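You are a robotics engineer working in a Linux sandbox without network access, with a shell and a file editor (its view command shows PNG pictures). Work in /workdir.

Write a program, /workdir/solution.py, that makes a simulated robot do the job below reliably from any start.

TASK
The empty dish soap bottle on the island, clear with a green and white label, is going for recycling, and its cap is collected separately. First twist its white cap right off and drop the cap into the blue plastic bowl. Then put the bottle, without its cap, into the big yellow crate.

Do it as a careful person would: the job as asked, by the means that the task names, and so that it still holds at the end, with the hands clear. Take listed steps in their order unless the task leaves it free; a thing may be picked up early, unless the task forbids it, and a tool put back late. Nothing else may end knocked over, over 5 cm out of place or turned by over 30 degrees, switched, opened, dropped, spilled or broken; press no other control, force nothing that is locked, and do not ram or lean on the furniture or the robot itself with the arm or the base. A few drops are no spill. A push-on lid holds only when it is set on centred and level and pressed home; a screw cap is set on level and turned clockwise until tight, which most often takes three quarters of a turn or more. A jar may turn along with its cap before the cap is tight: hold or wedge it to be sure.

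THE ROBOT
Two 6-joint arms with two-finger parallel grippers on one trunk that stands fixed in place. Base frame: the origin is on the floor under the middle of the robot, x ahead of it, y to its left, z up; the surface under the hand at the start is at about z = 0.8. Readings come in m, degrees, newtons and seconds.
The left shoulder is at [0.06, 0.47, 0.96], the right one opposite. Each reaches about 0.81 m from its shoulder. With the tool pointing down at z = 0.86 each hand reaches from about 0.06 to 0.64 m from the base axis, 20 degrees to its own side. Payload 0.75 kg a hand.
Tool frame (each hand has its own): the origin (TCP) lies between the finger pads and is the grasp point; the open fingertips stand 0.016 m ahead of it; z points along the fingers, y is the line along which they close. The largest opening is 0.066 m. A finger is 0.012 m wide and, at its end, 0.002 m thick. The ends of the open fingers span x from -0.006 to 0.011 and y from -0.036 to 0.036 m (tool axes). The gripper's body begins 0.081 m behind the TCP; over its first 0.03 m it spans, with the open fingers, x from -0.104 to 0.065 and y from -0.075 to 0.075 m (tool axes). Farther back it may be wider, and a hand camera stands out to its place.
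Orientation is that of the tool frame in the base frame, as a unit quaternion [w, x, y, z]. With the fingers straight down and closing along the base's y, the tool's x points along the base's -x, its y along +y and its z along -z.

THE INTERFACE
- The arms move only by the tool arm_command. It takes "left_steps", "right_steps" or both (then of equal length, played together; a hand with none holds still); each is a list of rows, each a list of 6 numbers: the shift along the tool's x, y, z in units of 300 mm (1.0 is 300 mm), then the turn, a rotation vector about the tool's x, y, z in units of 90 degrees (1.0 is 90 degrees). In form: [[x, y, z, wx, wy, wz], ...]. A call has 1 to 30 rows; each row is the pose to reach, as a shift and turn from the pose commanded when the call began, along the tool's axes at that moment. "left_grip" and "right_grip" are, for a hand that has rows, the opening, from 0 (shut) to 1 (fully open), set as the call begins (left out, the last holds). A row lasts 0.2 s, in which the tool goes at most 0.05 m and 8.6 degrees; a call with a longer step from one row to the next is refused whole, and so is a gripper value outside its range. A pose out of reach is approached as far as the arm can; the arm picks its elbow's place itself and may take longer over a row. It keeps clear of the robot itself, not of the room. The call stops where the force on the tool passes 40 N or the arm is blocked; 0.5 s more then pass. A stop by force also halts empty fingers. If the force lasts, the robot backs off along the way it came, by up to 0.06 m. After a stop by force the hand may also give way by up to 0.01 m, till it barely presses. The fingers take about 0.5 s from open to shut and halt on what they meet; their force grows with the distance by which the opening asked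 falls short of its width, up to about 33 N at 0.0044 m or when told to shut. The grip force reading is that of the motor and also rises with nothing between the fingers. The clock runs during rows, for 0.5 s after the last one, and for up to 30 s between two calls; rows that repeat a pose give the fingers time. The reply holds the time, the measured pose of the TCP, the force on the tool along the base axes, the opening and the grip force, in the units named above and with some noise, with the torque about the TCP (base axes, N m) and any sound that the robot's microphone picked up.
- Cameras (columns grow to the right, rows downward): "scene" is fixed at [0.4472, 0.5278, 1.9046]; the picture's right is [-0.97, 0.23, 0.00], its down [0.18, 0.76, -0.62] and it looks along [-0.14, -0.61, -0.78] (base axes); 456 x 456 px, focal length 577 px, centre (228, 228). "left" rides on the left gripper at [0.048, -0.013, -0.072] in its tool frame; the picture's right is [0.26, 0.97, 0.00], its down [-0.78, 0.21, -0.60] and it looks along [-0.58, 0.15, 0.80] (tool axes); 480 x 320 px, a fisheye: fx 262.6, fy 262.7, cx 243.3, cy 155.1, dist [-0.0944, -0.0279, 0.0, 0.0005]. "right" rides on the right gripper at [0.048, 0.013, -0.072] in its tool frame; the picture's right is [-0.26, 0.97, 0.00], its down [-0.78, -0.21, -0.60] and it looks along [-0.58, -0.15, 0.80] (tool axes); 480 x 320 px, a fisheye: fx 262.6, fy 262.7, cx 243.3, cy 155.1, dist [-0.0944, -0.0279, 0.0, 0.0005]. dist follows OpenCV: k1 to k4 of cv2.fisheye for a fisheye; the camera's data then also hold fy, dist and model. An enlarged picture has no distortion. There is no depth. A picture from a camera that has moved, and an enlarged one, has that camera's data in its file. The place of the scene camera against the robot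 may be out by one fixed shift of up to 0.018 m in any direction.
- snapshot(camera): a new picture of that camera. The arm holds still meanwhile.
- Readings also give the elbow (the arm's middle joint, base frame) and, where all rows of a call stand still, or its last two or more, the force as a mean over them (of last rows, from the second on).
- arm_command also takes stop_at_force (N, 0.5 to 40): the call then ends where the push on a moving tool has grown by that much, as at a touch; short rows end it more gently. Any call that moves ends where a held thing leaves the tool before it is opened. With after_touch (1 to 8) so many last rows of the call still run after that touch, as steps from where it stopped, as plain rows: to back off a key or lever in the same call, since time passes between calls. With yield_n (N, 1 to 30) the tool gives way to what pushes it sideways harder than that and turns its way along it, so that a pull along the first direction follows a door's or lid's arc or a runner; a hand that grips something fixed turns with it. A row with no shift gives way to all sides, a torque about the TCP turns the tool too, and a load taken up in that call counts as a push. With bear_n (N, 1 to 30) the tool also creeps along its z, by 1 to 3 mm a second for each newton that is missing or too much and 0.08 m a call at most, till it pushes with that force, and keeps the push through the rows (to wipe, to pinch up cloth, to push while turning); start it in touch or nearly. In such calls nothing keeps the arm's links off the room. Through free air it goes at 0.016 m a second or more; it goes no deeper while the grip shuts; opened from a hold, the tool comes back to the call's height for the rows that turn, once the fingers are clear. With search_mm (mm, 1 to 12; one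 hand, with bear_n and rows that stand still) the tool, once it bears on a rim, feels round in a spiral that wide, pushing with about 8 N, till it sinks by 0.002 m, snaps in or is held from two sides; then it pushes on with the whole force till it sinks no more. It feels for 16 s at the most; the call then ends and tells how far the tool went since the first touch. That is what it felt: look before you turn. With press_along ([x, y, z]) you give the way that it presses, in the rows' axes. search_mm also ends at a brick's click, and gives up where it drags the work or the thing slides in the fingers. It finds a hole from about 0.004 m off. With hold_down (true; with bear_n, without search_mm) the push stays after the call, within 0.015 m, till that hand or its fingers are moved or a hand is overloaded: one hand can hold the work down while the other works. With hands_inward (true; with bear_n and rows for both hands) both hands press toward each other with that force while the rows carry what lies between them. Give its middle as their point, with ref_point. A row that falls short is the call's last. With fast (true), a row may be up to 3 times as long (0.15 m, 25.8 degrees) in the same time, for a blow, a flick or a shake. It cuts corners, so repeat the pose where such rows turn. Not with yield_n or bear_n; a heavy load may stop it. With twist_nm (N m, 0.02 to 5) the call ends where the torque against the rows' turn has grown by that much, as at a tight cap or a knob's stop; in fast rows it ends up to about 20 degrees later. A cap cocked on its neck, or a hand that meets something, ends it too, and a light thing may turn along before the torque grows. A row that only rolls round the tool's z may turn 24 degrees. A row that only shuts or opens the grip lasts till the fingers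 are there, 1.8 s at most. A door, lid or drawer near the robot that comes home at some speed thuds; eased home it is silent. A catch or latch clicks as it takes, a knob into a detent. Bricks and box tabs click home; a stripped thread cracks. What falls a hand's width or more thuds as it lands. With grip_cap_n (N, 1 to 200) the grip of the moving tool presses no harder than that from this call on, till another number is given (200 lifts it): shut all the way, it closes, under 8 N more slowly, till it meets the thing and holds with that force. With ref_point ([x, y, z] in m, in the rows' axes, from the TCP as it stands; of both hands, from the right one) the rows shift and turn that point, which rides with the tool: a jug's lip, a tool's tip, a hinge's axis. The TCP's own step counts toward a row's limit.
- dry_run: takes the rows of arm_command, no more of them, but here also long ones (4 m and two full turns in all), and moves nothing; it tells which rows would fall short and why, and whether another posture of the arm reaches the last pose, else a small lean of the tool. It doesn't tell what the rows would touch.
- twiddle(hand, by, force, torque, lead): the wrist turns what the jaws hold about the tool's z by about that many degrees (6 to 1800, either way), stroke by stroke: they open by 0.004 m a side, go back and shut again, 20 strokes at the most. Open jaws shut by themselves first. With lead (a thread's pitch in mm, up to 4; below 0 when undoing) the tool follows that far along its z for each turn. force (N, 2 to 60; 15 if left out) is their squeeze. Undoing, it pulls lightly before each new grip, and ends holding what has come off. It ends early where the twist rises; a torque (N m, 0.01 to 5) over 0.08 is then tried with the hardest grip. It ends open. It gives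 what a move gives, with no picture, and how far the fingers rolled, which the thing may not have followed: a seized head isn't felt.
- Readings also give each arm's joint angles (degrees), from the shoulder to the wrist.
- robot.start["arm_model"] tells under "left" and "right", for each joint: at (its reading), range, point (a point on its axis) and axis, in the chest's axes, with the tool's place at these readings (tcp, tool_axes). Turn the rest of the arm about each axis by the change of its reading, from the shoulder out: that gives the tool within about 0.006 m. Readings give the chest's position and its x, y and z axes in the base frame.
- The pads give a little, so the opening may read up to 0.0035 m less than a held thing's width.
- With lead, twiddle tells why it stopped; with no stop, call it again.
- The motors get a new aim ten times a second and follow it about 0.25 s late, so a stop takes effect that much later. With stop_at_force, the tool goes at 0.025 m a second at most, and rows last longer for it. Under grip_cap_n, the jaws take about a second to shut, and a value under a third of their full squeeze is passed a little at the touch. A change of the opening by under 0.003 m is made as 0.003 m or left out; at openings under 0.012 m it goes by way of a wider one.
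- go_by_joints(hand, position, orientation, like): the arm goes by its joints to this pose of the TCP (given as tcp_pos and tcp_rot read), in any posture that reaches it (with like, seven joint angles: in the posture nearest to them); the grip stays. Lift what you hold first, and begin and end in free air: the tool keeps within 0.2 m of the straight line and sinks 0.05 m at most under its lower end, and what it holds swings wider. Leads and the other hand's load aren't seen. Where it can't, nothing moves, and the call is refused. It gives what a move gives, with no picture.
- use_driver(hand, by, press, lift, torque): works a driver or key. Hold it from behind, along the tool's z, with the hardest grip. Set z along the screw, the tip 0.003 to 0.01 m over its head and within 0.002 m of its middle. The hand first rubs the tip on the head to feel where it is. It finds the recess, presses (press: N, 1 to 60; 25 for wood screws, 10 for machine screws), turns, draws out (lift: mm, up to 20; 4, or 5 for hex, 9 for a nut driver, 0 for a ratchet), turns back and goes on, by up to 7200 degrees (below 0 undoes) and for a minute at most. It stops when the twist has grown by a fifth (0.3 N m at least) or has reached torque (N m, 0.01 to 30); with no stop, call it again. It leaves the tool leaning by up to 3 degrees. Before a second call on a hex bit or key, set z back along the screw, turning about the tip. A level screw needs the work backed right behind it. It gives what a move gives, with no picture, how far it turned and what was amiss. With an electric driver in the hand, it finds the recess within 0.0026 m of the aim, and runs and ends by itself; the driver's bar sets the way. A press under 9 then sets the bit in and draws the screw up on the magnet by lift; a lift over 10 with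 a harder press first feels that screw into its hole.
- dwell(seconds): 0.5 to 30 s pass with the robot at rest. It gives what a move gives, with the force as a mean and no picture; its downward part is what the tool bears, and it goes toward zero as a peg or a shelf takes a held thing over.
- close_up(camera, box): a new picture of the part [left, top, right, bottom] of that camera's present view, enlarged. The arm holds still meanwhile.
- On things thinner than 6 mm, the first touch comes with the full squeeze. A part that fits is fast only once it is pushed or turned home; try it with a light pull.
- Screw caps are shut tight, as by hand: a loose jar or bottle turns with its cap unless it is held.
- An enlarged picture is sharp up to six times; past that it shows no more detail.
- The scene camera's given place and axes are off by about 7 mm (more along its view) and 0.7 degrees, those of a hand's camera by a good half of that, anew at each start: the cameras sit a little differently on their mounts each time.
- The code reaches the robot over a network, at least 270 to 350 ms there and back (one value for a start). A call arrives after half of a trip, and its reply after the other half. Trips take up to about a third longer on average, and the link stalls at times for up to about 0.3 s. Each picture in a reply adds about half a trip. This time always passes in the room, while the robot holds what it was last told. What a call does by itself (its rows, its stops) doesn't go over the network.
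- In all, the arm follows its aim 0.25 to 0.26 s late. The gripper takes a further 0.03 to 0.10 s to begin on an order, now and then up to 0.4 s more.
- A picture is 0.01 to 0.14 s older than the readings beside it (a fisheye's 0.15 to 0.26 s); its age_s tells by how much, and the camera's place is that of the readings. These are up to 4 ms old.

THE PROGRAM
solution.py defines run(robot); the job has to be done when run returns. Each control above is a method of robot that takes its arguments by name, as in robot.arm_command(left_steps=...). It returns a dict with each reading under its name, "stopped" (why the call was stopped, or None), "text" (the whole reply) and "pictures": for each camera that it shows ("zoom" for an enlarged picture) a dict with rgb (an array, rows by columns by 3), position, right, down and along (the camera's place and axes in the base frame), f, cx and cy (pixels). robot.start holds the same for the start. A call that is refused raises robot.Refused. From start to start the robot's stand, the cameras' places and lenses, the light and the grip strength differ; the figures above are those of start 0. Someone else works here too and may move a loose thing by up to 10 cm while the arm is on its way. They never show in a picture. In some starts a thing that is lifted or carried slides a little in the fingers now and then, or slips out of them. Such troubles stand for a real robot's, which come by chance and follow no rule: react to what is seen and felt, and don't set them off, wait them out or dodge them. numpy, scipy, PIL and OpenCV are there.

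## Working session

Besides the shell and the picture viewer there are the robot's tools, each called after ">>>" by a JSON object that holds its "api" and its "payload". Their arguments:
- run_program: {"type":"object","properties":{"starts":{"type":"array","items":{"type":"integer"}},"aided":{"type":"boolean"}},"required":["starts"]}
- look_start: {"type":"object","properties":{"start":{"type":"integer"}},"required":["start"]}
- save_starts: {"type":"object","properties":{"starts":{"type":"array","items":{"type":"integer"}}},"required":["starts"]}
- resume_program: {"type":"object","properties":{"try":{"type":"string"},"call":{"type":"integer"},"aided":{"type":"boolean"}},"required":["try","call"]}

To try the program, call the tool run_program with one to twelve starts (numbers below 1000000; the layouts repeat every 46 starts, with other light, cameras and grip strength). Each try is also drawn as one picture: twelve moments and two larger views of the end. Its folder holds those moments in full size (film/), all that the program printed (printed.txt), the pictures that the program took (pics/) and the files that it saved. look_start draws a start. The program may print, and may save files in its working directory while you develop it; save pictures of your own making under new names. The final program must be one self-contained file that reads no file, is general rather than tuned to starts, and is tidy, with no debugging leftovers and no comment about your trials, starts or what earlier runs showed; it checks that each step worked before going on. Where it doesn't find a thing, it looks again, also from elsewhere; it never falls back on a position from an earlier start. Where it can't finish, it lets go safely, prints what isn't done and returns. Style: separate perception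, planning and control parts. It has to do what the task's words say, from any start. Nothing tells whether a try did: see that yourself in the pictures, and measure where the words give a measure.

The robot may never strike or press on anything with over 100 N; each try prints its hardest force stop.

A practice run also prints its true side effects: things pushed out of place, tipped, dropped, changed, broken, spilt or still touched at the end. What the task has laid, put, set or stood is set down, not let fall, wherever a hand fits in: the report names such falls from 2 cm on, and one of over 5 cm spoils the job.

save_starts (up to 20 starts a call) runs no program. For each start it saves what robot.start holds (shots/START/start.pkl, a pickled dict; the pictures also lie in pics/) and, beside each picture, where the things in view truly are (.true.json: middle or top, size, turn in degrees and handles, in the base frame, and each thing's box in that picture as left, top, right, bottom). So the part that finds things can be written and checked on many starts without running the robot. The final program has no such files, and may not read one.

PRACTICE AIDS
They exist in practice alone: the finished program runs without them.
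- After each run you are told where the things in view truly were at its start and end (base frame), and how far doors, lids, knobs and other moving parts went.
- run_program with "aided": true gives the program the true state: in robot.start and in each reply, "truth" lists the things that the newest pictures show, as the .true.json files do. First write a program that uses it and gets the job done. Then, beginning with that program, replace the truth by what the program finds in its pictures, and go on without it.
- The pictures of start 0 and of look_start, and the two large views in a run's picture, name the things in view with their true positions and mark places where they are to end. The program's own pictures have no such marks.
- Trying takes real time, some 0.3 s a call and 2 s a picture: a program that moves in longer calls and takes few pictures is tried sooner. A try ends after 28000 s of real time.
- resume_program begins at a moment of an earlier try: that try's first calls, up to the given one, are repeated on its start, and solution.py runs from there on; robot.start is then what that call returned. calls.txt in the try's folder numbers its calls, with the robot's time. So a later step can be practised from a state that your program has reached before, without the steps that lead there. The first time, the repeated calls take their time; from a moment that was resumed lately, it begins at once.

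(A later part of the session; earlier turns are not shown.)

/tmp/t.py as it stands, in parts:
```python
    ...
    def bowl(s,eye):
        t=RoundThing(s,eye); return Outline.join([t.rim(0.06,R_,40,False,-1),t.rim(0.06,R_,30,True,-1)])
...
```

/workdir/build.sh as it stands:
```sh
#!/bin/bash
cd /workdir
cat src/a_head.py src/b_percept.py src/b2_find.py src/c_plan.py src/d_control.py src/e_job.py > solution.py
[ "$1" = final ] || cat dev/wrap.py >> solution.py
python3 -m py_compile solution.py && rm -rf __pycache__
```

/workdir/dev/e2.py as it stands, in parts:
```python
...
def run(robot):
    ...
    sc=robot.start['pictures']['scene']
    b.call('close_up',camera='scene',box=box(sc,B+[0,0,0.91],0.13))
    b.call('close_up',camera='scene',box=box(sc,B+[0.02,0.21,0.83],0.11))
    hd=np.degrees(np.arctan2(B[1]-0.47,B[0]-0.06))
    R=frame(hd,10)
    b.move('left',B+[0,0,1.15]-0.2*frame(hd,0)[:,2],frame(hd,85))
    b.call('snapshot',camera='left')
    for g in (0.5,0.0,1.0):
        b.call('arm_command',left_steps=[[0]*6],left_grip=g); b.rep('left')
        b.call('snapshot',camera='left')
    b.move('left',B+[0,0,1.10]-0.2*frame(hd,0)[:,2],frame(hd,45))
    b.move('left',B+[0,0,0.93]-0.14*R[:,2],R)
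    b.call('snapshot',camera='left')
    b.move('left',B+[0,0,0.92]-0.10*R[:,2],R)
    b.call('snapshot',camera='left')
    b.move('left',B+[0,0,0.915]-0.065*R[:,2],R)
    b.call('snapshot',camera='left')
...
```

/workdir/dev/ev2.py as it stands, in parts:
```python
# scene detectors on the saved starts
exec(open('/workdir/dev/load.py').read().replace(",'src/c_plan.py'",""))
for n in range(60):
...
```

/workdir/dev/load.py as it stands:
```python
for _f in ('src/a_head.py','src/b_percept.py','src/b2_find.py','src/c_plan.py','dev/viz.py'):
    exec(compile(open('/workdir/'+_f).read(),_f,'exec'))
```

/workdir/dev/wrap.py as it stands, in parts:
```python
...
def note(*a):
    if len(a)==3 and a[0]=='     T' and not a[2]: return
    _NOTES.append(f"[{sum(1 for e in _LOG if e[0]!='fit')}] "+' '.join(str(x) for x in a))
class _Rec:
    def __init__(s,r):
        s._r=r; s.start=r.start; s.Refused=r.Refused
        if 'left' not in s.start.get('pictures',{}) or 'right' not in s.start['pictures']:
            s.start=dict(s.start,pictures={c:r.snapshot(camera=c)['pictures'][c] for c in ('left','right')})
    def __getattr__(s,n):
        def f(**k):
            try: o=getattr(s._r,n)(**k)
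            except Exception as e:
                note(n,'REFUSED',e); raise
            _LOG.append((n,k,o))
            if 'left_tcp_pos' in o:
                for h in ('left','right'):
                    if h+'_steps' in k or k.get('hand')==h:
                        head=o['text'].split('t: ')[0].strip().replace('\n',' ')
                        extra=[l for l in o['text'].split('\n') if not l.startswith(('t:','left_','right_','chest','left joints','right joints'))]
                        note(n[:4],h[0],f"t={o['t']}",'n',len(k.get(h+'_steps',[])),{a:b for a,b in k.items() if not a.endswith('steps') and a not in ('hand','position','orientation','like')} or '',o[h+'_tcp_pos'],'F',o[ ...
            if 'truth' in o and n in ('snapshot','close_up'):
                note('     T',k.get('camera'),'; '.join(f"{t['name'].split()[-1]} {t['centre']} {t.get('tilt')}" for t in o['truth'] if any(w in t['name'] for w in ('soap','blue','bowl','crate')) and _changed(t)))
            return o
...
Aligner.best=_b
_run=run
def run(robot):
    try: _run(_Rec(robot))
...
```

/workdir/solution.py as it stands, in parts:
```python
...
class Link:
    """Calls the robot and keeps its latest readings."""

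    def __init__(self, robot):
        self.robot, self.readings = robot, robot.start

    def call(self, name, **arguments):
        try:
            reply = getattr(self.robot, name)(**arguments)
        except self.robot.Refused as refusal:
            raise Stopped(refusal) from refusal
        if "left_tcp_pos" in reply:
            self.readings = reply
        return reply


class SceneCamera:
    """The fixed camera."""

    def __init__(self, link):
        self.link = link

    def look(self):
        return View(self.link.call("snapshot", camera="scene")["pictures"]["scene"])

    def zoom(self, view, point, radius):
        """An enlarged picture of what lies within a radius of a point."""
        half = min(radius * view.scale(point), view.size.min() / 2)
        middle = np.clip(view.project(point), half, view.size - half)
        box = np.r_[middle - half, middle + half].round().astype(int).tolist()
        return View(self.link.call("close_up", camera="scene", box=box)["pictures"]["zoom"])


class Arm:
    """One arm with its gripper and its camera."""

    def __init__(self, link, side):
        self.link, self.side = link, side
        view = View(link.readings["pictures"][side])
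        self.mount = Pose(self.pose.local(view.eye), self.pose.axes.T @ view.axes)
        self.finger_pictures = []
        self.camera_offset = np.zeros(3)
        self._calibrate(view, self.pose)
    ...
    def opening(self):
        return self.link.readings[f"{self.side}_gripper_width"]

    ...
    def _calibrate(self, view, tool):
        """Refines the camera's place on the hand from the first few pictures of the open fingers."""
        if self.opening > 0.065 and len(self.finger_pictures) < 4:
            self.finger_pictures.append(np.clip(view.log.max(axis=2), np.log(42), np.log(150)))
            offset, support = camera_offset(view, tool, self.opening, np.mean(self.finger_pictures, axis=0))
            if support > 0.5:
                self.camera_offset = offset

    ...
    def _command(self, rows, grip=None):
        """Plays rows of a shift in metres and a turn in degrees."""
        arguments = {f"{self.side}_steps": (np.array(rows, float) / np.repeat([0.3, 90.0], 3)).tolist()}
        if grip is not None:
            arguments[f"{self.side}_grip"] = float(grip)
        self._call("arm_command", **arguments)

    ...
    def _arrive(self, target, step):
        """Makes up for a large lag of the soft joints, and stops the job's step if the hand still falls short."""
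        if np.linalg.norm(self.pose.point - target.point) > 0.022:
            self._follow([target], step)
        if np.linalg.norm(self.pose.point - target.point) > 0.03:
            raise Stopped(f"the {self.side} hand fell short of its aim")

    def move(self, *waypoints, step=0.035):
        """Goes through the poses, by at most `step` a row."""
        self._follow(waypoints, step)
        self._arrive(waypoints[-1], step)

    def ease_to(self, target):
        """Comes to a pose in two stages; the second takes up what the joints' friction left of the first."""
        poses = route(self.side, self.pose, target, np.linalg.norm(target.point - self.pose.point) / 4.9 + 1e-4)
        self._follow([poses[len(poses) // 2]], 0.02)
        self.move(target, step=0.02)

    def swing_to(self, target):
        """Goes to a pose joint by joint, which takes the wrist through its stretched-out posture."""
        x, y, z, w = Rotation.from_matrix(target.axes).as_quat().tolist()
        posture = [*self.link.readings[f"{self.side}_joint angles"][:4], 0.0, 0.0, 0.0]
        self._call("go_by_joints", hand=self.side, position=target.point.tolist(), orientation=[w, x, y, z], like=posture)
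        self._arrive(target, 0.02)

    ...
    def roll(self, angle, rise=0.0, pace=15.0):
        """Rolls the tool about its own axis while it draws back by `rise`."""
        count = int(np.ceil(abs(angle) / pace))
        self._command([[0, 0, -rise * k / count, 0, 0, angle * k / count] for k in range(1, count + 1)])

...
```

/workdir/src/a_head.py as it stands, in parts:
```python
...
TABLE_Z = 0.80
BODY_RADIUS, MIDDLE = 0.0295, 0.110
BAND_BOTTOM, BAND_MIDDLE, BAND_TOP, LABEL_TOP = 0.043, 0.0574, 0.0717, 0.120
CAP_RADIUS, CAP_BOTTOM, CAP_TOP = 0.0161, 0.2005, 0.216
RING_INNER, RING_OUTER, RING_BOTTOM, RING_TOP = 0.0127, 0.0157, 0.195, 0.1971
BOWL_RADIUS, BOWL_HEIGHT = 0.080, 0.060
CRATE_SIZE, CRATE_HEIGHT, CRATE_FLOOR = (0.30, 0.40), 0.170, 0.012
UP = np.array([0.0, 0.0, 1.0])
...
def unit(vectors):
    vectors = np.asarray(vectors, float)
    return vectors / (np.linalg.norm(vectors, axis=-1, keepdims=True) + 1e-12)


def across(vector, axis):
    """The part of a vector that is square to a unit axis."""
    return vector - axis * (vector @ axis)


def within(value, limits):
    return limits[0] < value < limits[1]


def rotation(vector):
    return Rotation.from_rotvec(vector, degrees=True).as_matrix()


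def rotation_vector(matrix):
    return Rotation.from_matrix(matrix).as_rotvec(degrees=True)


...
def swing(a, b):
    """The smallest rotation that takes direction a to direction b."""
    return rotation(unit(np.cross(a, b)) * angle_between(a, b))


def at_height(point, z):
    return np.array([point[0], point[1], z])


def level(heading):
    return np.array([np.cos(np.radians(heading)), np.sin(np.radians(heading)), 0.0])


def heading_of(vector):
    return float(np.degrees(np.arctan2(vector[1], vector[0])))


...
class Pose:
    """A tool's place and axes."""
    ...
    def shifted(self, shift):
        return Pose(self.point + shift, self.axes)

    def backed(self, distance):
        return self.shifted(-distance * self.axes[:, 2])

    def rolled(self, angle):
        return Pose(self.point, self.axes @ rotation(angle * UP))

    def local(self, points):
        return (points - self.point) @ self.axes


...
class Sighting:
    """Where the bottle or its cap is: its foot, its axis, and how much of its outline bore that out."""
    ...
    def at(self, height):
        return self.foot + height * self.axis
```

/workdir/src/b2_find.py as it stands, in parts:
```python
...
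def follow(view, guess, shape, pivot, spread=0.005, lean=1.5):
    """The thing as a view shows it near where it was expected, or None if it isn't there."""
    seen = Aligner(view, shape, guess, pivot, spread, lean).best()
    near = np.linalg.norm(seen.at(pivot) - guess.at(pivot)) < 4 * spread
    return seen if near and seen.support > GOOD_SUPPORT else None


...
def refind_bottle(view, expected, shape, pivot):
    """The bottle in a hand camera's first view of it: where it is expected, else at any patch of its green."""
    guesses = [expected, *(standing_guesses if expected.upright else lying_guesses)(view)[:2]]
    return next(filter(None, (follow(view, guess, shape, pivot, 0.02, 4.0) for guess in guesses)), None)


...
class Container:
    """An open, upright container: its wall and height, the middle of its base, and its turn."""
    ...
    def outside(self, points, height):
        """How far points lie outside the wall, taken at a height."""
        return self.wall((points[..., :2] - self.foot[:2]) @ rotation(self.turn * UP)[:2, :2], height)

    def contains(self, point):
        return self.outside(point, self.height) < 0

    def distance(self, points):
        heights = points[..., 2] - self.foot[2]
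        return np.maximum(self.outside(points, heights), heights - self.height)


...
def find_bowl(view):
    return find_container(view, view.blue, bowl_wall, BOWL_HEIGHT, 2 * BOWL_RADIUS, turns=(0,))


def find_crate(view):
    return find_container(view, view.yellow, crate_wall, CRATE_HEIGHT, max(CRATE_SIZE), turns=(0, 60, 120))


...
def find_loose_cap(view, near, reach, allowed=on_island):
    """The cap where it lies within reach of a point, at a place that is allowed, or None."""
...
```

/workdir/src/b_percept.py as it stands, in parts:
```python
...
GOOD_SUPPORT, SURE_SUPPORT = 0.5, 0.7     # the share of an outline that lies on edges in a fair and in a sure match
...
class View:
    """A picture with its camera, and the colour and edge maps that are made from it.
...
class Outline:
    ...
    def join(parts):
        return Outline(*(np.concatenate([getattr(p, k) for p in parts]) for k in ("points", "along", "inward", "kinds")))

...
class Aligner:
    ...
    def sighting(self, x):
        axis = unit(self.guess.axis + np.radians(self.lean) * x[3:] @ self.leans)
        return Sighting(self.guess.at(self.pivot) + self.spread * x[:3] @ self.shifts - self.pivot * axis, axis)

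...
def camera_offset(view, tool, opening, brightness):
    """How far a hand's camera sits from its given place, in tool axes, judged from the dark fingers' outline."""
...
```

```bash
cd /workdir && cat > src/c_plan.py <<'EOF'
# ------------------------------------------------------------------------------------------------ planning

SHOULDERS = {"left": np.array([0.06, 0.47, 0.96]), "right": np.array([0.06, -0.47, 0.96])}
ARM_LENGTH, HAND_LENGTH = 0.606, 0.200    # from the shoulder to the wrist at full stretch; from there to the TCP
LEAST_SLACK, LEVEL_REACH = 0.015, 0.72    # beyond the level reach, the wrist of a level hand is stretched out
BODY_GRIP, CAP_GRIP, NECK_GRIP = 0.125, 0.218, 0.183   # the TCP's height on the bottle in each grasp
CLEAR_HEIGHT = TABLE_Z + CAP_TOP + 0.06   # the TCP passes over all the job's things at this height

# Balls that fill the open hand: x, y, z in tool axes, and radius.
HAND_BALLS = np.array([(0.002, y, 0.010, 0.007) for y in (-0.033, 0.033)]
                      + [(0.0, y, -0.035, 0.018) for y in (-0.043, 0.043)]
                      + [(x, y, -0.100, 0.022) for x in (-0.085, -0.04, 0.005, 0.045) for y in (-0.055, 0.0, 0.055)]
                      + [(0.0, 0.0, z, 0.045) for z in (-0.15, -0.20)])


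def bearing(side, point):
    return heading_of(point - SHOULDERS[side])


def spread_of(side, point):
    """How far a point is from a shoulder, measured level."""
    return np.linalg.norm(across(point - SHOULDERS[side], UP))


def aimed(side, point, pitch, vertical=UP):
    """A tool at a point, pitched down in its arm's own plane. `vertical` is the way up as its camera sees it."""
    normal = level(bearing(side, point) + 90)
    z = rotation((90 + pitch) * normal) @ unit(across(vertical, normal))
    y = unit(np.cross(vertical, z)) if pitch < 80 else normal
    return Pose(point, np.column_stack([np.cross(y, z), y, z]))


def standing_off(side, point, back, up, pitch):
    """A tool that stands above a point and nearer to its shoulder."""
    return aimed(side, point - back * level(bearing(side, point)) + up * UP, pitch)


def slack(side, pose):
    """How much farther the arm could stretch than a pose needs."""
    return ARM_LENGTH - np.linalg.norm(pose.backed(HAND_LENGTH).point - SHOULDERS[side])


def drawn_in(side, pose):
    """A pose, brought as much nearer to the shoulder as the arm needs to reach it."""
    wrist = pose.backed(HAND_LENGTH).point
    room = np.sqrt(max((ARM_LENGTH - LEAST_SLACK) ** 2 - (wrist[2] - SHOULDERS[side][2]) ** 2, 0))
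    return pose.shifted(-max(spread_of(side, wrist) - room, 0) * level(bearing(side, wrist)))


def carried(side, pose, place, z):
    """A pose taken round the shoulder to a height over a place, so that what is held keeps its lean."""
    swept = rotation((bearing(side, place) - bearing(side, pose.point)) * UP)
    return drawn_in(side, Pose(at_height(place, z), swept @ pose.axes))


def raised(side, pose):
    return carried(side, pose, pose.point, max(pose.point[2], CLEAR_HEIGHT))


def parked(side):
    return aimed(side, SHOULDERS[side] + [0.26, 0.0, 0.20], 80)


def vantages(side):
    """Poses from which a hand's camera sees its side of the island and the middle."""
    inward = -np.sign(SHOULDERS[side][1])
    return [aimed(side, SHOULDERS[side] + 0.28 * level(inward * sweep) + 0.20 * UP, 90) for sweep in (0, 30, 60)]


def route(side, start, end, step):
    """Poses from one to another, swung round the shoulder, so that the wrist stays in its arm's plane."""
    shoulder = SHOULDERS[side]
    sweep = (bearing(side, end.point) - bearing(side, start.point) + 180) % 360 - 180
    unswept = rotation(-sweep * UP)
    shift = unswept @ (end.point - shoulder) - (start.point - shoulder)
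    turn = rotation_vector(start.axes.T @ unswept @ end.axes)
    arc = np.radians(abs(sweep)) * max(spread_of(side, start.point), spread_of(side, end.point))
    count = int(np.ceil(max(np.hypot(np.linalg.norm(shift), arc) / step, (np.linalg.norm(turn) + abs(sweep)) / 8, 1)))
    poses = []
    for share in np.arange(1, count + 1) / count:
        swept = rotation(share * sweep * UP)
        poses.append(Pose(shoulder + swept @ (start.point - shoulder + share * shift),
                          swept @ start.axes @ rotation(share * turn)))
    return poses


def bottle_distance(bottle, points):
    heights = np.clip((points - bottle.foot) @ bottle.axis, 0, RING_TOP)
    radii = np.interp(heights, (0.16, 0.19), (BODY_RADIUS, RING_OUTER))
    return np.linalg.norm(points - bottle.foot - heights[:, None] * bottle.axis, axis=1) - radii


def clearance(side, pose, obstacles):
    """How far the hand and the forearm keep from obstacles, each of which gives its distance from points."""
    forearm = pose.backed(HAND_LENGTH).point - np.outer((0.06, 0.12, 0.18), level(bearing(side, pose.point)))
    centres = np.vstack([pose.point + HAND_BALLS[:, :3] @ pose.axes.T, forearm])
    radii = np.r_[HAND_BALLS[:, 3], np.full(len(forearm), 0.035)]
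    return min(np.min(distance(centres) - radii) for distance in obstacles)


def descent(side, pose):
    """The waypoints by which a hand comes from a clear height down to a pose."""
    near = drawn_in(side, pose.backed(0.10))
    return [raised(side, near), near, pose]


def roomiest(side, poses, obstacles, waypoints=lambda side, pose: [pose, pose]):
    """The first pose that the arm reaches with room to spare on its way there, else the least tight one, or None."""
    def room(pose):
        way = [p for start, end in itertools.pairwise(waypoints(side, pose)) for p in route(side, start, end, 0.03)]
        return min(0.012, *(clearance(side, p, obstacles) for p in way))

    best = max((pose for pose in poses if slack(side, pose) > LEAST_SLACK), key=room, default=None)
    return best if best and room(best) > -0.01 else None


def riding(pose, thing):
    """Gives the pose that belongs to a later sighting of a thing as this pose belongs to this one."""
    def grasp(later):
        turn = swing(thing.axis, later.axis)
        return Pose(later.foot + turn @ (pose.point - thing.foot), turn @ pose.axes)
    return grasp


def body_grasp(bottle):
    return aimed("left", bottle.at(BODY_GRIP), 15, bottle.axis)


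def cap_grasp(bottle):
    upright = aimed("right", bottle.at(CAP_GRIP), 90)
    return Pose(upright.point, swing(UP, bottle.axis) @ upright.axes)


def neck_grasp(bottle):
    return aimed("right", bottle.at(NECK_GRIP), 55, bottle.axis)


def lying_grasps(bottle):
    """Ways for the right hand to take a lying bottle from above, the best first."""
    for pitch, height in itertools.product((90, 80, 70), (0.10, 0.08, 0.12, 0.06, 0.14)):
        _, natural, z = aimed("right", bottle.at(height), pitch).axes.T
        y = unit(np.cross(z, bottle.axis))
        y = y if y @ natural > 0 else -y
        yield Pose(bottle.at(height), np.column_stack([np.cross(y, z), y, z]))


def loose_cap_grasps(side, cap):
    """Ways to take the cap off the table with the fingertips, the best first."""
    middle = cap.at((CAP_TOP - CAP_BOTTOM) / 2)
    steep = [aimed(side, middle, 90).rolled(roll) for roll in (0, 45, -45, 90, -90, 135, -135)]
    return [pose.backed(0.009) for pose in steep + [aimed(side, middle, pitch) for pitch in (75, 60, 45)]]


def drop_poses(side, bowl):
    """Poses from which the cap falls into the bowl, the lowest and most central first."""
    return [standing_off(side, bowl.foot, back, up, pitch)
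            for up in (0.085, 0.11, 0.14, 0.18) for back in (0.015, 0.04) for pitch in range(70, 24, -5)]


def looking_at(side, point, back, up):
    """A pose that stands off from a point, as steep as the arm's reach allows, with the point in its camera's view."""
    poses = [standing_off(side, point, back, up, pitch) for pitch in (75, 70, 65, 60, 55)]
    return next((pose for pose in poses if slack(side, pose) > LEAST_SLACK), drawn_in(side, poses[-1]))


def workroom(point):
    """How far within both hands' reach a bottle at a point is, for the left to hold it and the right to open it."""
    return min(LEVEL_REACH - spread_of("left", point), slack("right", cap_grasp(Sighting(point, UP))) - 0.005)


def work_place(bowl, crate):
    """The best place for opening the bottle, on the table between the bowl and the crate."""
    places = np.linspace(bowl.foot, crate.foot, 60)
    return max(places, key=lambda p: min(workroom(p), *(c.outside(p, c.height) - 0.06 for c in (bowl, crate))))


def hang(bottle, opening):
    """The least and the most that the bottle can reach below the TCP. An upright one hangs by its cone's width."""
    if not bottle.upright:
        return BODY_RADIUS - 0.008, BODY_RADIUS + 0.020
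    height = np.interp(opening, (0.025, 0.050), (0.203, 0.168))
    return height - 0.008, height + (0.022 if opening < 0.027 else 0.006)


EOF
cat > src/d_control.py <<'EOF'
# ------------------------------------------------------------------------------------------------- control

class Setback(Exception):
    """Something didn't work out: a move ended early, a thing wasn't where it had been, or a grasp didn't hold."""


class Link:
    """Calls the robot and keeps its latest readings."""

    def __init__(self, robot):
        self.robot, self.readings = robot, robot.start

    def call(self, name, **arguments):
        try:
            reply = getattr(self.robot, name)(**arguments)
        except self.robot.Refused as refusal:
            raise Setback(refusal) from refusal
        if "left_tcp_pos" in reply:
            self.readings = reply
        return reply


class SceneCamera:
    """The fixed camera."""

    def __init__(self, link):
        self.link = link

    def _enlarge(self, box):
        return View(self.link.call("close_up", camera="scene", box=box)["pictures"]["zoom"])

    def look(self):
        return View(self.link.call("snapshot", camera="scene")["pictures"]["scene"], self._enlarge)


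class Arm:
    """One arm with its gripper and its camera."""

    def __init__(self, link, side):
        self.link, self.side = link, side
        view = View(link.readings["pictures"][side])
        self.mount = Pose(self.pose.local(view.eye), self.pose.axes.T @ view.axes)
        self.finger_pictures = []
        self.camera_offset = np.zeros(3)
        self._calibrate(view, self.pose)

    def _reading(self, name):
        return self.link.readings[f"{self.side}_{name}"]

    @property
    def pose(self):
        w, x, y, z = self._reading("tcp_rot")
        return Pose(np.array(self._reading("tcp_pos"), float), Rotation.from_quat([x, y, z, w]).as_matrix())

    @property
    def opening(self):
        return self._reading("gripper_width")

    def _calibrate(self, view, tool):
        """Refines the camera's place on the hand from the first few pictures of the open fingers."""
        if self.opening > 0.065 and len(self.finger_pictures) < 4:
            self.finger_pictures.append(np.clip(view.log.max(axis=2), np.log(42), np.log(150)))
            offset, support = camera_offset(view, tool, self.opening, np.mean(self.finger_pictures, axis=0))
            if support > GOOD_SUPPORT:
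                self.camera_offset = offset

    def look(self):
        view = View(self.link.call("snapshot", camera=self.side)["pictures"][self.side])
        axes = view.axes @ self.mount.axes.T
        self._calibrate(view, Pose(view.eye - axes @ self.mount.point, axes))
        view.eye = view.eye + axes @ self.camera_offset
        return view

    def _call(self, name, **arguments):
        if stopped := self.link.call(name, **arguments)["stopped"]:
            raise Setback(f"the {self.side} hand was stopped ({stopped})")

    def _command(self, rows, grip=None):
        """Plays rows of a shift in metres and a turn in degrees."""
        arguments = {f"{self.side}_steps": (np.array(rows, float) / np.repeat([0.3, 90.0], 3)).tolist()}
        if grip is not None:
            arguments[f"{self.side}_grip"] = float(grip)
        self._call("arm_command", **arguments)

    def _follow(self, waypoints, step):
        poses = [self.pose]
        for waypoint in waypoints:
            poses += route(self.side, poses[-1], waypoint, step)
        for first in range(0, len(poses) - 1, 30):
            start = poses[first]
            self._command([[*start.local(pose.point), *rotation_vector(start.axes.T @ pose.axes)]
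                           for pose in poses[first + 1:first + 31]])

    def _arrive(self, target, step):
        """Makes up for a large lag of the soft joints, and checks that the hand got there."""
        if np.linalg.norm(self.pose.point - target.point) > 0.022:
            self._follow([target], step)
        if np.linalg.norm(self.pose.point - target.point) > 0.035:
            raise Setback(f"the {self.side} hand fell short of its aim")

    def move(self, *waypoints, step=0.035):
        """Goes through the poses, by at most `step` a row."""
        self._follow(waypoints, step)
        self._arrive(waypoints[-1], step)

    def ease_to(self, target):
        """Comes to a pose in two stages; the second takes up what the joints' friction left of the first."""
        poses = route(self.side, self.pose, target, np.linalg.norm(target.point - self.pose.point) / 4.9 + 1e-4)
        self._follow([poses[len(poses) // 2]], 0.02)
        self.move(target, step=0.02)

    def swing_to(self, target):
        """Goes to a pose joint by joint, which takes the wrist through its stretched-out posture."""
        x, y, z, w = Rotation.from_matrix(target.axes).as_quat().tolist()
        posture = [*self._reading("joint angles")[:4], 0.0, 0.0, 0.0]
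        self._call("go_by_joints", hand=self.side, position=target.point.tolist(), orientation=[w, x, y, z],
                   like=posture)
        self._arrive(target, 0.02)

    def home_in(self, thing, track, grasp, standoffs, tolerance):
        """Comes to the grasp of a thing by the hand's camera, with a new look at each stand-off.

        `track(view, thing)` sights the thing anew, and `grasp(thing)` is the pose that takes it. The tolerance is
        along the tool's axes. Returns the last sighting.
        """
        def sighted():
            if seen := track(self.look(), thing):
                return seen
            raise Setback(f"the {self.side} hand lost sight of what it went for")

        for standoff in (*standoffs, 0.0):
            self.ease_to(grasp(thing).backed(standoff))
            thing = sighted()
        for allowance in (1.0, 1.0, 1.5, 2.0):
            if np.all(np.abs(self.pose.local(grasp(thing).point)) < allowance * np.array(tolerance)):
                return thing
            self.move(grasp(thing).backed(0.02), grasp(thing), step=0.012)
            thing = sighted()
        raise Setback(f"the {self.side} hand didn't come close enough to its grasp")

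    def lower_to(self, highest, lowest):
        """Lowers the hand in short steps between two heights, until it or what it holds stands on something."""
        self.ease_to(Pose(at_height(self.pose.point, highest), self.pose.axes))
        for _ in range(12):
            height, push = self.pose.point[2], self._reading("wrist_force")[2]
            if height < lowest:
                return
            self._follow([self.pose.shifted(-0.006 * UP)], 0.003)
            if height - self.pose.point[2] < 0.003 and self._reading("wrist_force")[2] > np.clip(push, 6, 9) + 5:
                return

    def roll(self, angle, rise=0.0, pace=15.0):
        """Rolls the tool about its own axis while it draws back by `rise`."""
        count = int(np.ceil(abs(angle) / pace))
        self._command([[0, 0, -rise * k / count, 0, 0, angle * k / count] for k in range(1, count + 1)])

    def grip(self, opening):
        """Sets the fingers' opening, from 0 to 1."""
        self._command([[0] * 6], grip=opening)

    def take(self, widths, name):
        """Shuts the fingers and checks that they came to rest at a thing's width."""
        self.grip(0)
        self.check_hold(widths, name)

    def check_hold(self, widths, name):
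        if not within(self.opening, widths):
            raise Setback(f"the {self.side} hand doesn't have the {name}")

    def release(self):
        """Opens the fingers and backs out along them."""
        self.grip(1)
        if self.pose.point[2] < CLEAR_HEIGHT:
            self.move(drawn_in(self.side, self.pose.backed(0.08)), step=0.015)

    def park(self):
        """Rises clear of the things on the table and goes to the arm's own side."""
        if self._reading("joint angles")[5] < 10:
            self.swing_to(standing_off(self.side, self.pose.point, 0.10, 0.11, 55))
        self.move(raised(self.side, self.pose), parked(self.side))


EOF
cat > src/e_job.py <<'EOF'
# ------------------------------------------------------------------------------------------------- the job

BODY_WIDTHS, NECK_WIDTHS = (0.045, 0.062), (0.020, 0.052)
CAP_WIDTHS, LOOSE_CAP_WIDTHS = (0.026, 0.036), (0.010, 0.037)
STROKE, THREAD_LEAD = 160.0, 0.004        # how far the wrist rolls to either side; the cap's rise in a turn
ATTEMPTS = 5


class GiveUp(Exception):
    """The job cannot go on."""


class Job:
    """The job's steps. Each begins with a look at how things stand, so it can be begun again after a setback."""

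    def __init__(self, robot):
        link = Link(robot)
        self.scene = SceneCamera(link)
        self.left, self.right = Arm(link, "left"), Arm(link, "right")
        self.bottle = self.bowl = self.crate = None   # where each was last seen
        self.cap_turned = False
        self.cap_arm = None                           # the arm that took the freed cap
        self.bottle_grasp = None                      # where the right hand took the bottle that it carries

    # Looking for things

    def views(self):
        """Ever more thorough looks: the fixed camera's, the same with the arms out of its way, then the hands'."""
        yield self.scene.look()
        self.right.park()
        self.left.park()
        yield self.scene.look()
        for arm in (self.right, self.left):
            views = []
            for pose in vantages(arm.side):
                arm.move(pose)
                views.append(arm.look())
            arm.park()
            yield from views

    def search(self, find, name):
        for view in self.views():
            if found := find(view):
                return found
        raise GiveUp(f"the {name} is nowhere to be seen")

    def obstacles(self):
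        return [partial(bottle_distance, self.bottle), self.bowl.distance, self.crate.distance]

    # Twisting the cap off

    def remove_cap(self):
        if self.cap_in_hand():
            return
        self.bowl, self.crate = self.search(find_bowl, "bowl"), self.search(find_crate, "crate")
        self.bottle = self.search(find_bottle, "bottle")
        if self.cap_turned and not self.bottle.capped:
            return
        if not self.bottle.upright:
            raise GiveUp("the bottle lies on its side")
        if workroom(self.bottle.foot) < 0:
            self.bring_within_reach()
        held = self.hold_bottle()
        self.grasp_cap(held)
        self.unscrew(held)
        self.left.release()
        self.left.park()

    def bring_within_reach(self):
        """Stands the bottle where both hands reach it."""
        self.pick_up_bottle()
        place = work_place(self.bowl, self.crate)
        self.carry_bottle(place, self.bottle_grasp.point[2] + 0.04)
        self.set_bottle_down(TABLE_Z)
        self.right.park()
        self.bottle = self.search(find_bottle, "bottle")

    def hold_bottle(self):
        """Takes the bottle's body in the left hand and returns the bottle as that hand sees it."""
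        left, foot = self.left, self.bottle.foot
        left.move(standing_off("left", foot, 0.22, 0.33, 65), standing_off("left", foot, 0.18, 0.23, 48))
        seen = refind_bottle(left.look(), self.bottle, capped_bottle, BODY_GRIP)
        if seen is None or workroom(at_height(seen.foot, TABLE_Z)) < -0.025:
            raise Setback("the bottle isn't where it was")
        left.swing_to(body_grasp(seen).backed(0.12))
        track = partial(follow, shape=capped_bottle, pivot=BODY_GRIP)
        if not (seen := track(left.look(), seen, spread=0.008, lean=2.5)):
            raise Setback("the bottle isn't where it was")
        seen = left.home_in(seen, track, body_grasp, (0.075, 0.04), (0.008, 0.003, 0.005))
        left.take(BODY_WIDTHS, "bottle")
        self.bottle = Sighting(at_height(seen.at(BODY_GRIP), TABLE_Z), UP)
        return seen

    def grasp_cap(self, held):
        right = self.right
        right.move(drawn_in("right", standing_off("right", self.bottle.at(CAP_GRIP), 0.04, 0.08, 90)))
        if not (seen := refind_bottle(right.look(), self.bottle, capped_bottle, CAP_TOP)):
            raise Setback("the right hand doesn't see the cap")
        track = partial(follow, shape=capped_bottle, pivot=CAP_TOP)
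        right.home_in(seen, track, cap_grasp, (0.04,), (0.003, 0.004, 0.0035))
        right.take(CAP_WIDTHS, "cap")

    def unscrew(self, held):
        """Turns the cap anticlockwise, stroke by stroke, until it lifts off, and takes it clear of the bottle."""
        right = self.right
        turned_before, self.cap_turned = self.cap_turned, True
        right.roll(-STROKE, THREAD_LEAD * STROKE / 360)
        strokes = 0
        while not ((strokes or turned_before) and self.cap_lifts(held)):
            if (strokes := strokes + 1) > 4:
                raise Setback("the cap doesn't come off")
            right.grip(0.66)
            right.roll(2 * STROKE, pace=23)
            right.take(CAP_WIDTHS, "cap")
            right.roll(-2 * STROKE, THREAD_LEAD * 2 * STROKE / 360)
        self.cap_arm = right
        right.move(right.pose.backed(0.02), step=0.007)
        right.move(standing_off("right", right.pose.point, 0.04, 0.025, 90).rolled(-STROKE), step=0.02)
        right.roll(STROKE, pace=20)

    def cap_lifts(self, held):
        """Pulls the cap lightly and tells whether it rose without the bottle; if not, the hand goes back."""
        def heights():
            label = follow(self.left.look(), held, label_outline, LABEL_TOP)
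            return np.array([self.right.pose.point[2], self.left.pose.point[2], label.at(LABEL_TOP)[2] if label else np.nan])

        start, before = self.right.pose, heights()
        self.right.move(start.backed(0.012), step=0.004)
        cap_rise, hand_rise, label_rise = heights() - before
        if cap_rise - (hand_rise if np.isnan(label_rise) else label_rise) > 0.005:
            return True
        self.right.move(start, step=0.004)
        return False

    # Dropping the cap into the bowl

    def cap_in_hand(self):
        return self.cap_arm is not None and within(self.cap_arm.opening, LOOSE_CAP_WIDTHS)

    def bin_cap(self):
        self.bowl = self.search(find_bowl, "bowl")
        if not self.cap_in_hand():
            self.bottle = self.search(find_bottle, "bottle")
            cap = self.search(self.find_fallen_cap, "cap")
            if self.bowl.contains(cap.foot):
                return
            self.pick_up_cap(cap)
        arm = self.cap_arm
        self.bring_over_bowl(arm)
        self.cap_arm = None
        arm.grip(1)
        arm.move(looking_at(arm.side, self.bowl.foot, 0.04, 0.17))
        view = arm.look()
        if not find_loose_cap(view, self.bowl.foot, BOWL_RADIUS, self.bowl.contains):
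            raise Setback("the cap isn't to be seen in the bowl")
        arm.move(looking_at(arm.side, self.bowl.foot, 0.08, 0.28))
        if arm is self.left:
            arm.park()

    def bring_over_bowl(self, arm):
        """Carries the cap to just over the bowl's middle, following the bowl with the hand's camera."""
        side = arm.side
        high = aimed(side, at_height(arm.pose.point, CLEAR_HEIGHT + 0.025), 55)
        arm.move(raised(side, arm.pose), drawn_in(side, high), looking_at(side, self.bowl.foot, 0.08, 0.28),
                 looking_at(side, self.bowl.foot, 0.04, 0.17))
        aim = None
        for _ in range(4):
            arm.check_hold(LOOSE_CAP_WIDTHS, "cap")
            if not (seen := find_bowl(arm.look())):
                raise Setback("the bowl isn't where it was")
            if aim is not None and np.linalg.norm(seen.foot - self.bowl.foot) < 0.03:
                return
            self.bowl = seen
            if not (aim := roomiest(side, drop_poses(side, seen), self.obstacles())):
                raise GiveUp("the hand doesn't get over the bowl")
            arm.ease_to(aim)
        raise Setback("the hand didn't come to rest over the bowl")

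    def find_fallen_cap(self, view):
        return find_loose_cap(view, self.bottle.foot, 0.4)

    def pick_up_cap(self, cap):
        raise GiveUp("todo")

    # Putting the bottle into the crate

    def crate_bottle(self):
        self.bottle, self.crate = self.search(find_bottle, "bottle"), self.search(find_crate, "crate")
        if not self.crate.contains(self.bottle.at(MIDDLE)):
            self.pick_up_bottle()
            height = TABLE_Z + CRATE_HEIGHT + (0.25 if self.bottle.upright else 0.14)
            self.carry_bottle(self.crate.foot, height)
            self.crate = find_crate(self.scene.look()) or self.crate
            if spread_of("right", self.crate.foot) and np.linalg.norm(across(self.crate.foot - self.right.pose.point, UP)) > 0.04:
                self.right.move(carried("right", self.bottle_grasp, self.crate.foot, height))
            self.set_bottle_down(TABLE_Z + CRATE_FLOOR)
            self.right.move(looking_at("right", self.bottle.at(NECK_GRIP), 0.07, 0.13))
            seen = refind_bottle(self.right.look(), self.bottle, open_bottle, MIDDLE)
            if not (seen and self.crate.contains(seen.at(MIDDLE))):
                raise Setback("the bottle isn't to be seen in the crate")
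        self.right.park()

    def pick_up_bottle(self):
        """Takes the bottle in the right hand: a standing one by its neck, a lying one by its body."""
        right = self.right
        shape, top = (capped_bottle, cap_outline) if self.cap_on() else (open_bottle, ring_outline)
        right.move(looking_at("right", at_height(self.bottle.at(MIDDLE), TABLE_Z), 0.07, 0.293))
        if not (seen := refind_bottle(right.look(), self.bottle, shape, RING_TOP)):
            raise Setback("the bottle isn't where it was")
        seen = right.home_in(seen, partial(follow, shape=top, pivot=RING_TOP), neck_grasp, (0.08, 0.04), (0.005, 0.004, 0.005))
        right.take(NECK_WIDTHS, "bottle")
        self.bottle_grasp = neck_grasp(seen)

    def cap_on(self):
        return not self.cap_turned or self.bottle.capped

    def carry_bottle(self, place, height):
        """Lifts the bottle until the TCP is at a height, and takes it over a place."""
        right, grasp = self.right, self.bottle_grasp
        right.move(right.pose.shifted(0.04 * UP), step=0.01)
        for stop in (right.pose.point, place):
            right.check_hold((NECK_WIDTHS[0], BODY_WIDTHS[1]), "bottle")
            right.move(carried("right", grasp, stop, height))

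    def set_bottle_down(self, floor):
        """Lowers the bottle onto a floor right below it, lets go and backs off."""
        right = self.right
        right.check_hold((NECK_WIDTHS[0], BODY_WIDTHS[1]), "bottle")
        least, most = hang(self.bottle, right.opening)
        right.lower_to(floor + most + 0.004, floor + least + 0.004)
        self.bottle = Sighting(at_height(right.pose.point, floor), UP)
        self.bottle_grasp = None
        right.release()

    # Setbacks

    def insist(self, step):
        for _ in range(ATTEMPTS):
            try:
                return step()
            except Setback as setback:
                print(f"Setback: {setback}.")
                self.clear_hands()
        raise GiveUp("there were too many setbacks")

    def clear_hands(self):
        """Puts a carried bottle back, lets go of all but a freed cap, and parks both arms."""
        if self.bottle_grasp:
            with suppress(Setback):
                self.carry_bottle(self.bottle_grasp.point, self.right.pose.point[2])
                self.set_bottle_down(TABLE_Z)
            self.bottle_grasp = None
        for arm in (self.right, self.left):
            if not (arm is self.cap_arm and self.cap_in_hand()):
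                with suppress(Setback):
                    arm.release()
            with suppress(Setback):
                arm.park()

    def let_go(self):
        """Lays a cap that is still held down where the bowl was last seen, and clears the hands."""
        if self.cap_in_hand():
            arm = self.cap_arm
            with suppress(Setback):
                arm.park()
                arm.move(looking_at(arm.side, self.bowl.foot, 0.08, 0.28), looking_at(arm.side, self.bowl.foot, 0.0, 0.1))
                arm.lower_to(TABLE_Z + 0.045, TABLE_Z + 0.025)
        self.cap_arm = None
        self.clear_hands()


def run(robot):
    job = Job(robot)
    steps = {"twisting the cap off": job.remove_cap,
             "dropping the cap into the bowl": job.bin_cap,
             "putting the bottle into the crate": job.crate_bottle}
    for done, step in enumerate(steps.values()):
        try:
            job.insist(step)
        except GiveUp as reason:
            job.let_go()
            print(f"Stopped, because {reason}. Not done: {', '.join(list(steps)[done:])}.")
            return
    print("The cap is in the bowl and the bottle is in the crate.")
EOF
python3 - <<'EOF'
p='/workdir/dev/wrap.py'; s=open(p).read()
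s=s.replace('''_run=run
''','''_look=Arm.look
def _l(self):
    v=_look(self); ax=v.axes@self.mount.axes.T; v.tool=Pose(v.eye-ax@(self.mount.point+self.camera_offset),ax); return v
Arm.look=_l
def _noting(name):
    f=globals()[name]
    def g(*a,**k):
        r=f(*a,**k); note('   '+name,None if r is None else (r.foot[:2],round(getattr(r,'turn',0)),getattr(r,'axis',''),getattr(r,'capped',''))); return r
    globals()[name]=g
for _n in ('find_bowl','find_crate','find_loose_cap','find_bottle'): _noting(_n)
_print=print
def print(*a): note('PRINT',*a); _print(*a)
_run=run
''')
open(p,'w').write(s)
EOF
./build.sh; python3 --version; cat > dev/ev3.py <<'EOF'
exec(open('/workdir/dev/load.py').read())
from functools import partial
for yb in (-.05,-.1,-.15):
    B=Sighting(np.array([.37,yb,.8]),UP); W=Container(bowl_wall,BOWL_HEIGHT,np.array([.39,yb+.21,.8])); C=Container(crate_wall,CRATE_HEIGHT,np.array([.40,yb-.35,.8]))
    ob=[partial(bottle_distance,B),W.distance,C.distance]
    print(yb,'workroom',round(workroom(B.foot),3),'place',work_place(W,C),round(workroom(work_place(W,C)),3))
    for d in ([0,0],[0.02,0.02],[0.02,-0.02],[0.05,0.085],[0.1,0],[-0.04,0.09],[0.07,-0.07]):
        W2=replace(W,foot=W.foot+[*d,0]); ob[1]=W2.distance; t=time.time()
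        p=roomiest('right',drop_poses('right',W2),ob)
        print('  ',d,None if p is None else (np.round(p.point-W2.foot,3),round(np.degrees(np.arcsin(-p.axes[2,2]))),[round(clearance('right',p,[o]),3) for o in ob]),'look',[round(clearance('right',looking_at('right',W2.foot,*a),ob),3) for a in ((.04,.17),(.08,.28))],round(time.time()-t,2))
EOF
python3 dev/ev3.py
```

```text
Python 3.13.15
-0.05 workroom 0.019 place [ 0.3946 -0.0963  0.8   ] 0.037
   [0, 0] (array([-0.007, -0.013,  0.11 ]), 50, [np.float64(0.034), np.float64(0.034), np.float64(0.058)]) look [np.float64(0.034), np.float64(0.105)] 0.05
   [0.02, 0.02] (array([-0.007, -0.013,  0.11 ]), 45, [np.float64(0.041), np.float64(0.035), np.float64(0.049)]) look [np.float64(0.039), np.float64(0.104)] 0.04
   [0.02, -0.02] (array([-0.007, -0.013,  0.11 ]), 55, [np.float64(0.027), np.float64(0.034), np.float64(0.069)]) look [np.float64(0.021), np.float64(0.102)] 0.05
   [0.05, 0.085] (array([-0.019, -0.035,  0.11 ]), 25, [np.float64(0.027), np.float64(0.037), np.float64(0.056)]) look [np.float64(0.04), np.float64(0.105)] 0.03
   [0.1, 0] (array([-0.023, -0.033,  0.14 ]), 40, [np.float64(0.024), np.float64(0.065), np.float64(0.064)]) look [np.float64(0.035), np.float64(0.104)] 0.04
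   [-0.04, 0.09] (array([-0.006, -0.014,  0.11 ]), 30, [np.float64(0.083), np.float64(0.036), np.float64(0.073)]) look [np.float64(0.076), np.float64(0.124)] 0.01
   [0.07, -0.07] (array([-0.009, -0.012,  0.11 ]), 60, [np.float64(0.018), np.float64(0.033), np.float64(0.078)]) look [np.float64(0.015), np.float64(0.096)] 0.03
-0.1 workroom 0.054 place [ 0.3939 -0.1083  0.8   ] 0.045
   [0, 0] (array([-0.007, -0.013,  0.11 ]), 65, [np.float64(0.058), np.float64(0.033), np.float64(0.086)]) look [np.float64(0.051), np.float64(0.123)] 0.03
   [0.02, 0.02] (array([-0.008, -0.013,  0.11 ]), 55, [np.float64(0.064), np.float64(0.034), np.float64(0.077)]) look [np.float64(0.063), np.float64(0.111)] 0.02
   [0.02, -0.02] (array([-0.008, -0.013,  0.11 ]), 65, [np.float64(0.044), np.float64(0.033), np.float64(0.086)]) look [np.float64(0.047), np.float64(0.109)] 0.03
   [0.05, 0.085] (array([-0.007, -0.013,  0.11 ]), 35, [np.float64(0.04), np.float64(0.036), np.float64(0.098)]) look [np.float64(0.08), np.float64(0.118)] 0.01
   [0.1, 0] (array([-0.009, -0.012,  0.11 ]), 50, [np.float64(0.025), np.float64(0.034), np.float64(0.065)]) look [np.float64(0.073), np.float64(0.115)] 0.02
   [-0.04, 0.09] (array([-0.006, -0.014,  0.11 ]), 45, [np.float64(0.097), np.float64(0.035), np.float64(0.106)]) look [np.float64(0.094), np.float64(0.141)] 0.02
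   [0.07, -0.07] (array([-0.009, -0.012,  0.11 ]), 70, [np.float64(0.037), np.float64(0.033), np.float64(0.093)]) look [np.float64(0.035), np.float64(0.092)] 0.03
-0.15 workroom 0.027 place [ 0.3932 -0.1203  0.8   ] 0.042
   [0, 0] (array([-0.008, -0.013,  0.11 ]), 70, [np.float64(0.067), np.float64(0.033), np.float64(0.101)]) look [np.float64(0.068), np.float64(0.122)] 0.03
   [0.02, 0.02] (array([-0.008, -0.013,  0.11 ]), 70, [np.float64(0.085), np.float64(0.033), np.float64(0.123)]) look [np.float64(0.079), np.float64(0.138)] 0.03
   [0.02, -0.02] (array([-0.008, -0.012,  0.11 ]), 70, [np.float64(0.052), np.float64(0.033), np.float64(0.093)]) look [np.float64(0.055), np.float64(0.108)] 0.03
   [0.05, 0.085] (array([-0.008, -0.013,  0.11 ]), 50, [np.float64(0.068), np.float64(0.034), np.float64(0.135)]) look [np.float64(0.094), np.float64(0.14)] 0.02
   [0.1, 0] (array([-0.009, -0.012,  0.11 ]), 60, [np.float64(0.044), np.float64(0.033), np.float64(0.096)]) look [np.float64(0.087), np.float64(0.126)] 0.02
   [-0.04, 0.09] (array([-0.006, -0.014,  0.11 ]), 60, [np.float64(0.12), np.float64(0.033), np.float64(0.148)]) look [np.float64(0.093), np.float64(0.159)] 0.02
   [0.07, -0.07] (array([-0.01 , -0.011,  0.11 ]), 70, [np.float64(0.039), np.float64(0.033), np.float64(0.093)]) look [np.float64(0.046), np.float64(0.09)] 0.03
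```

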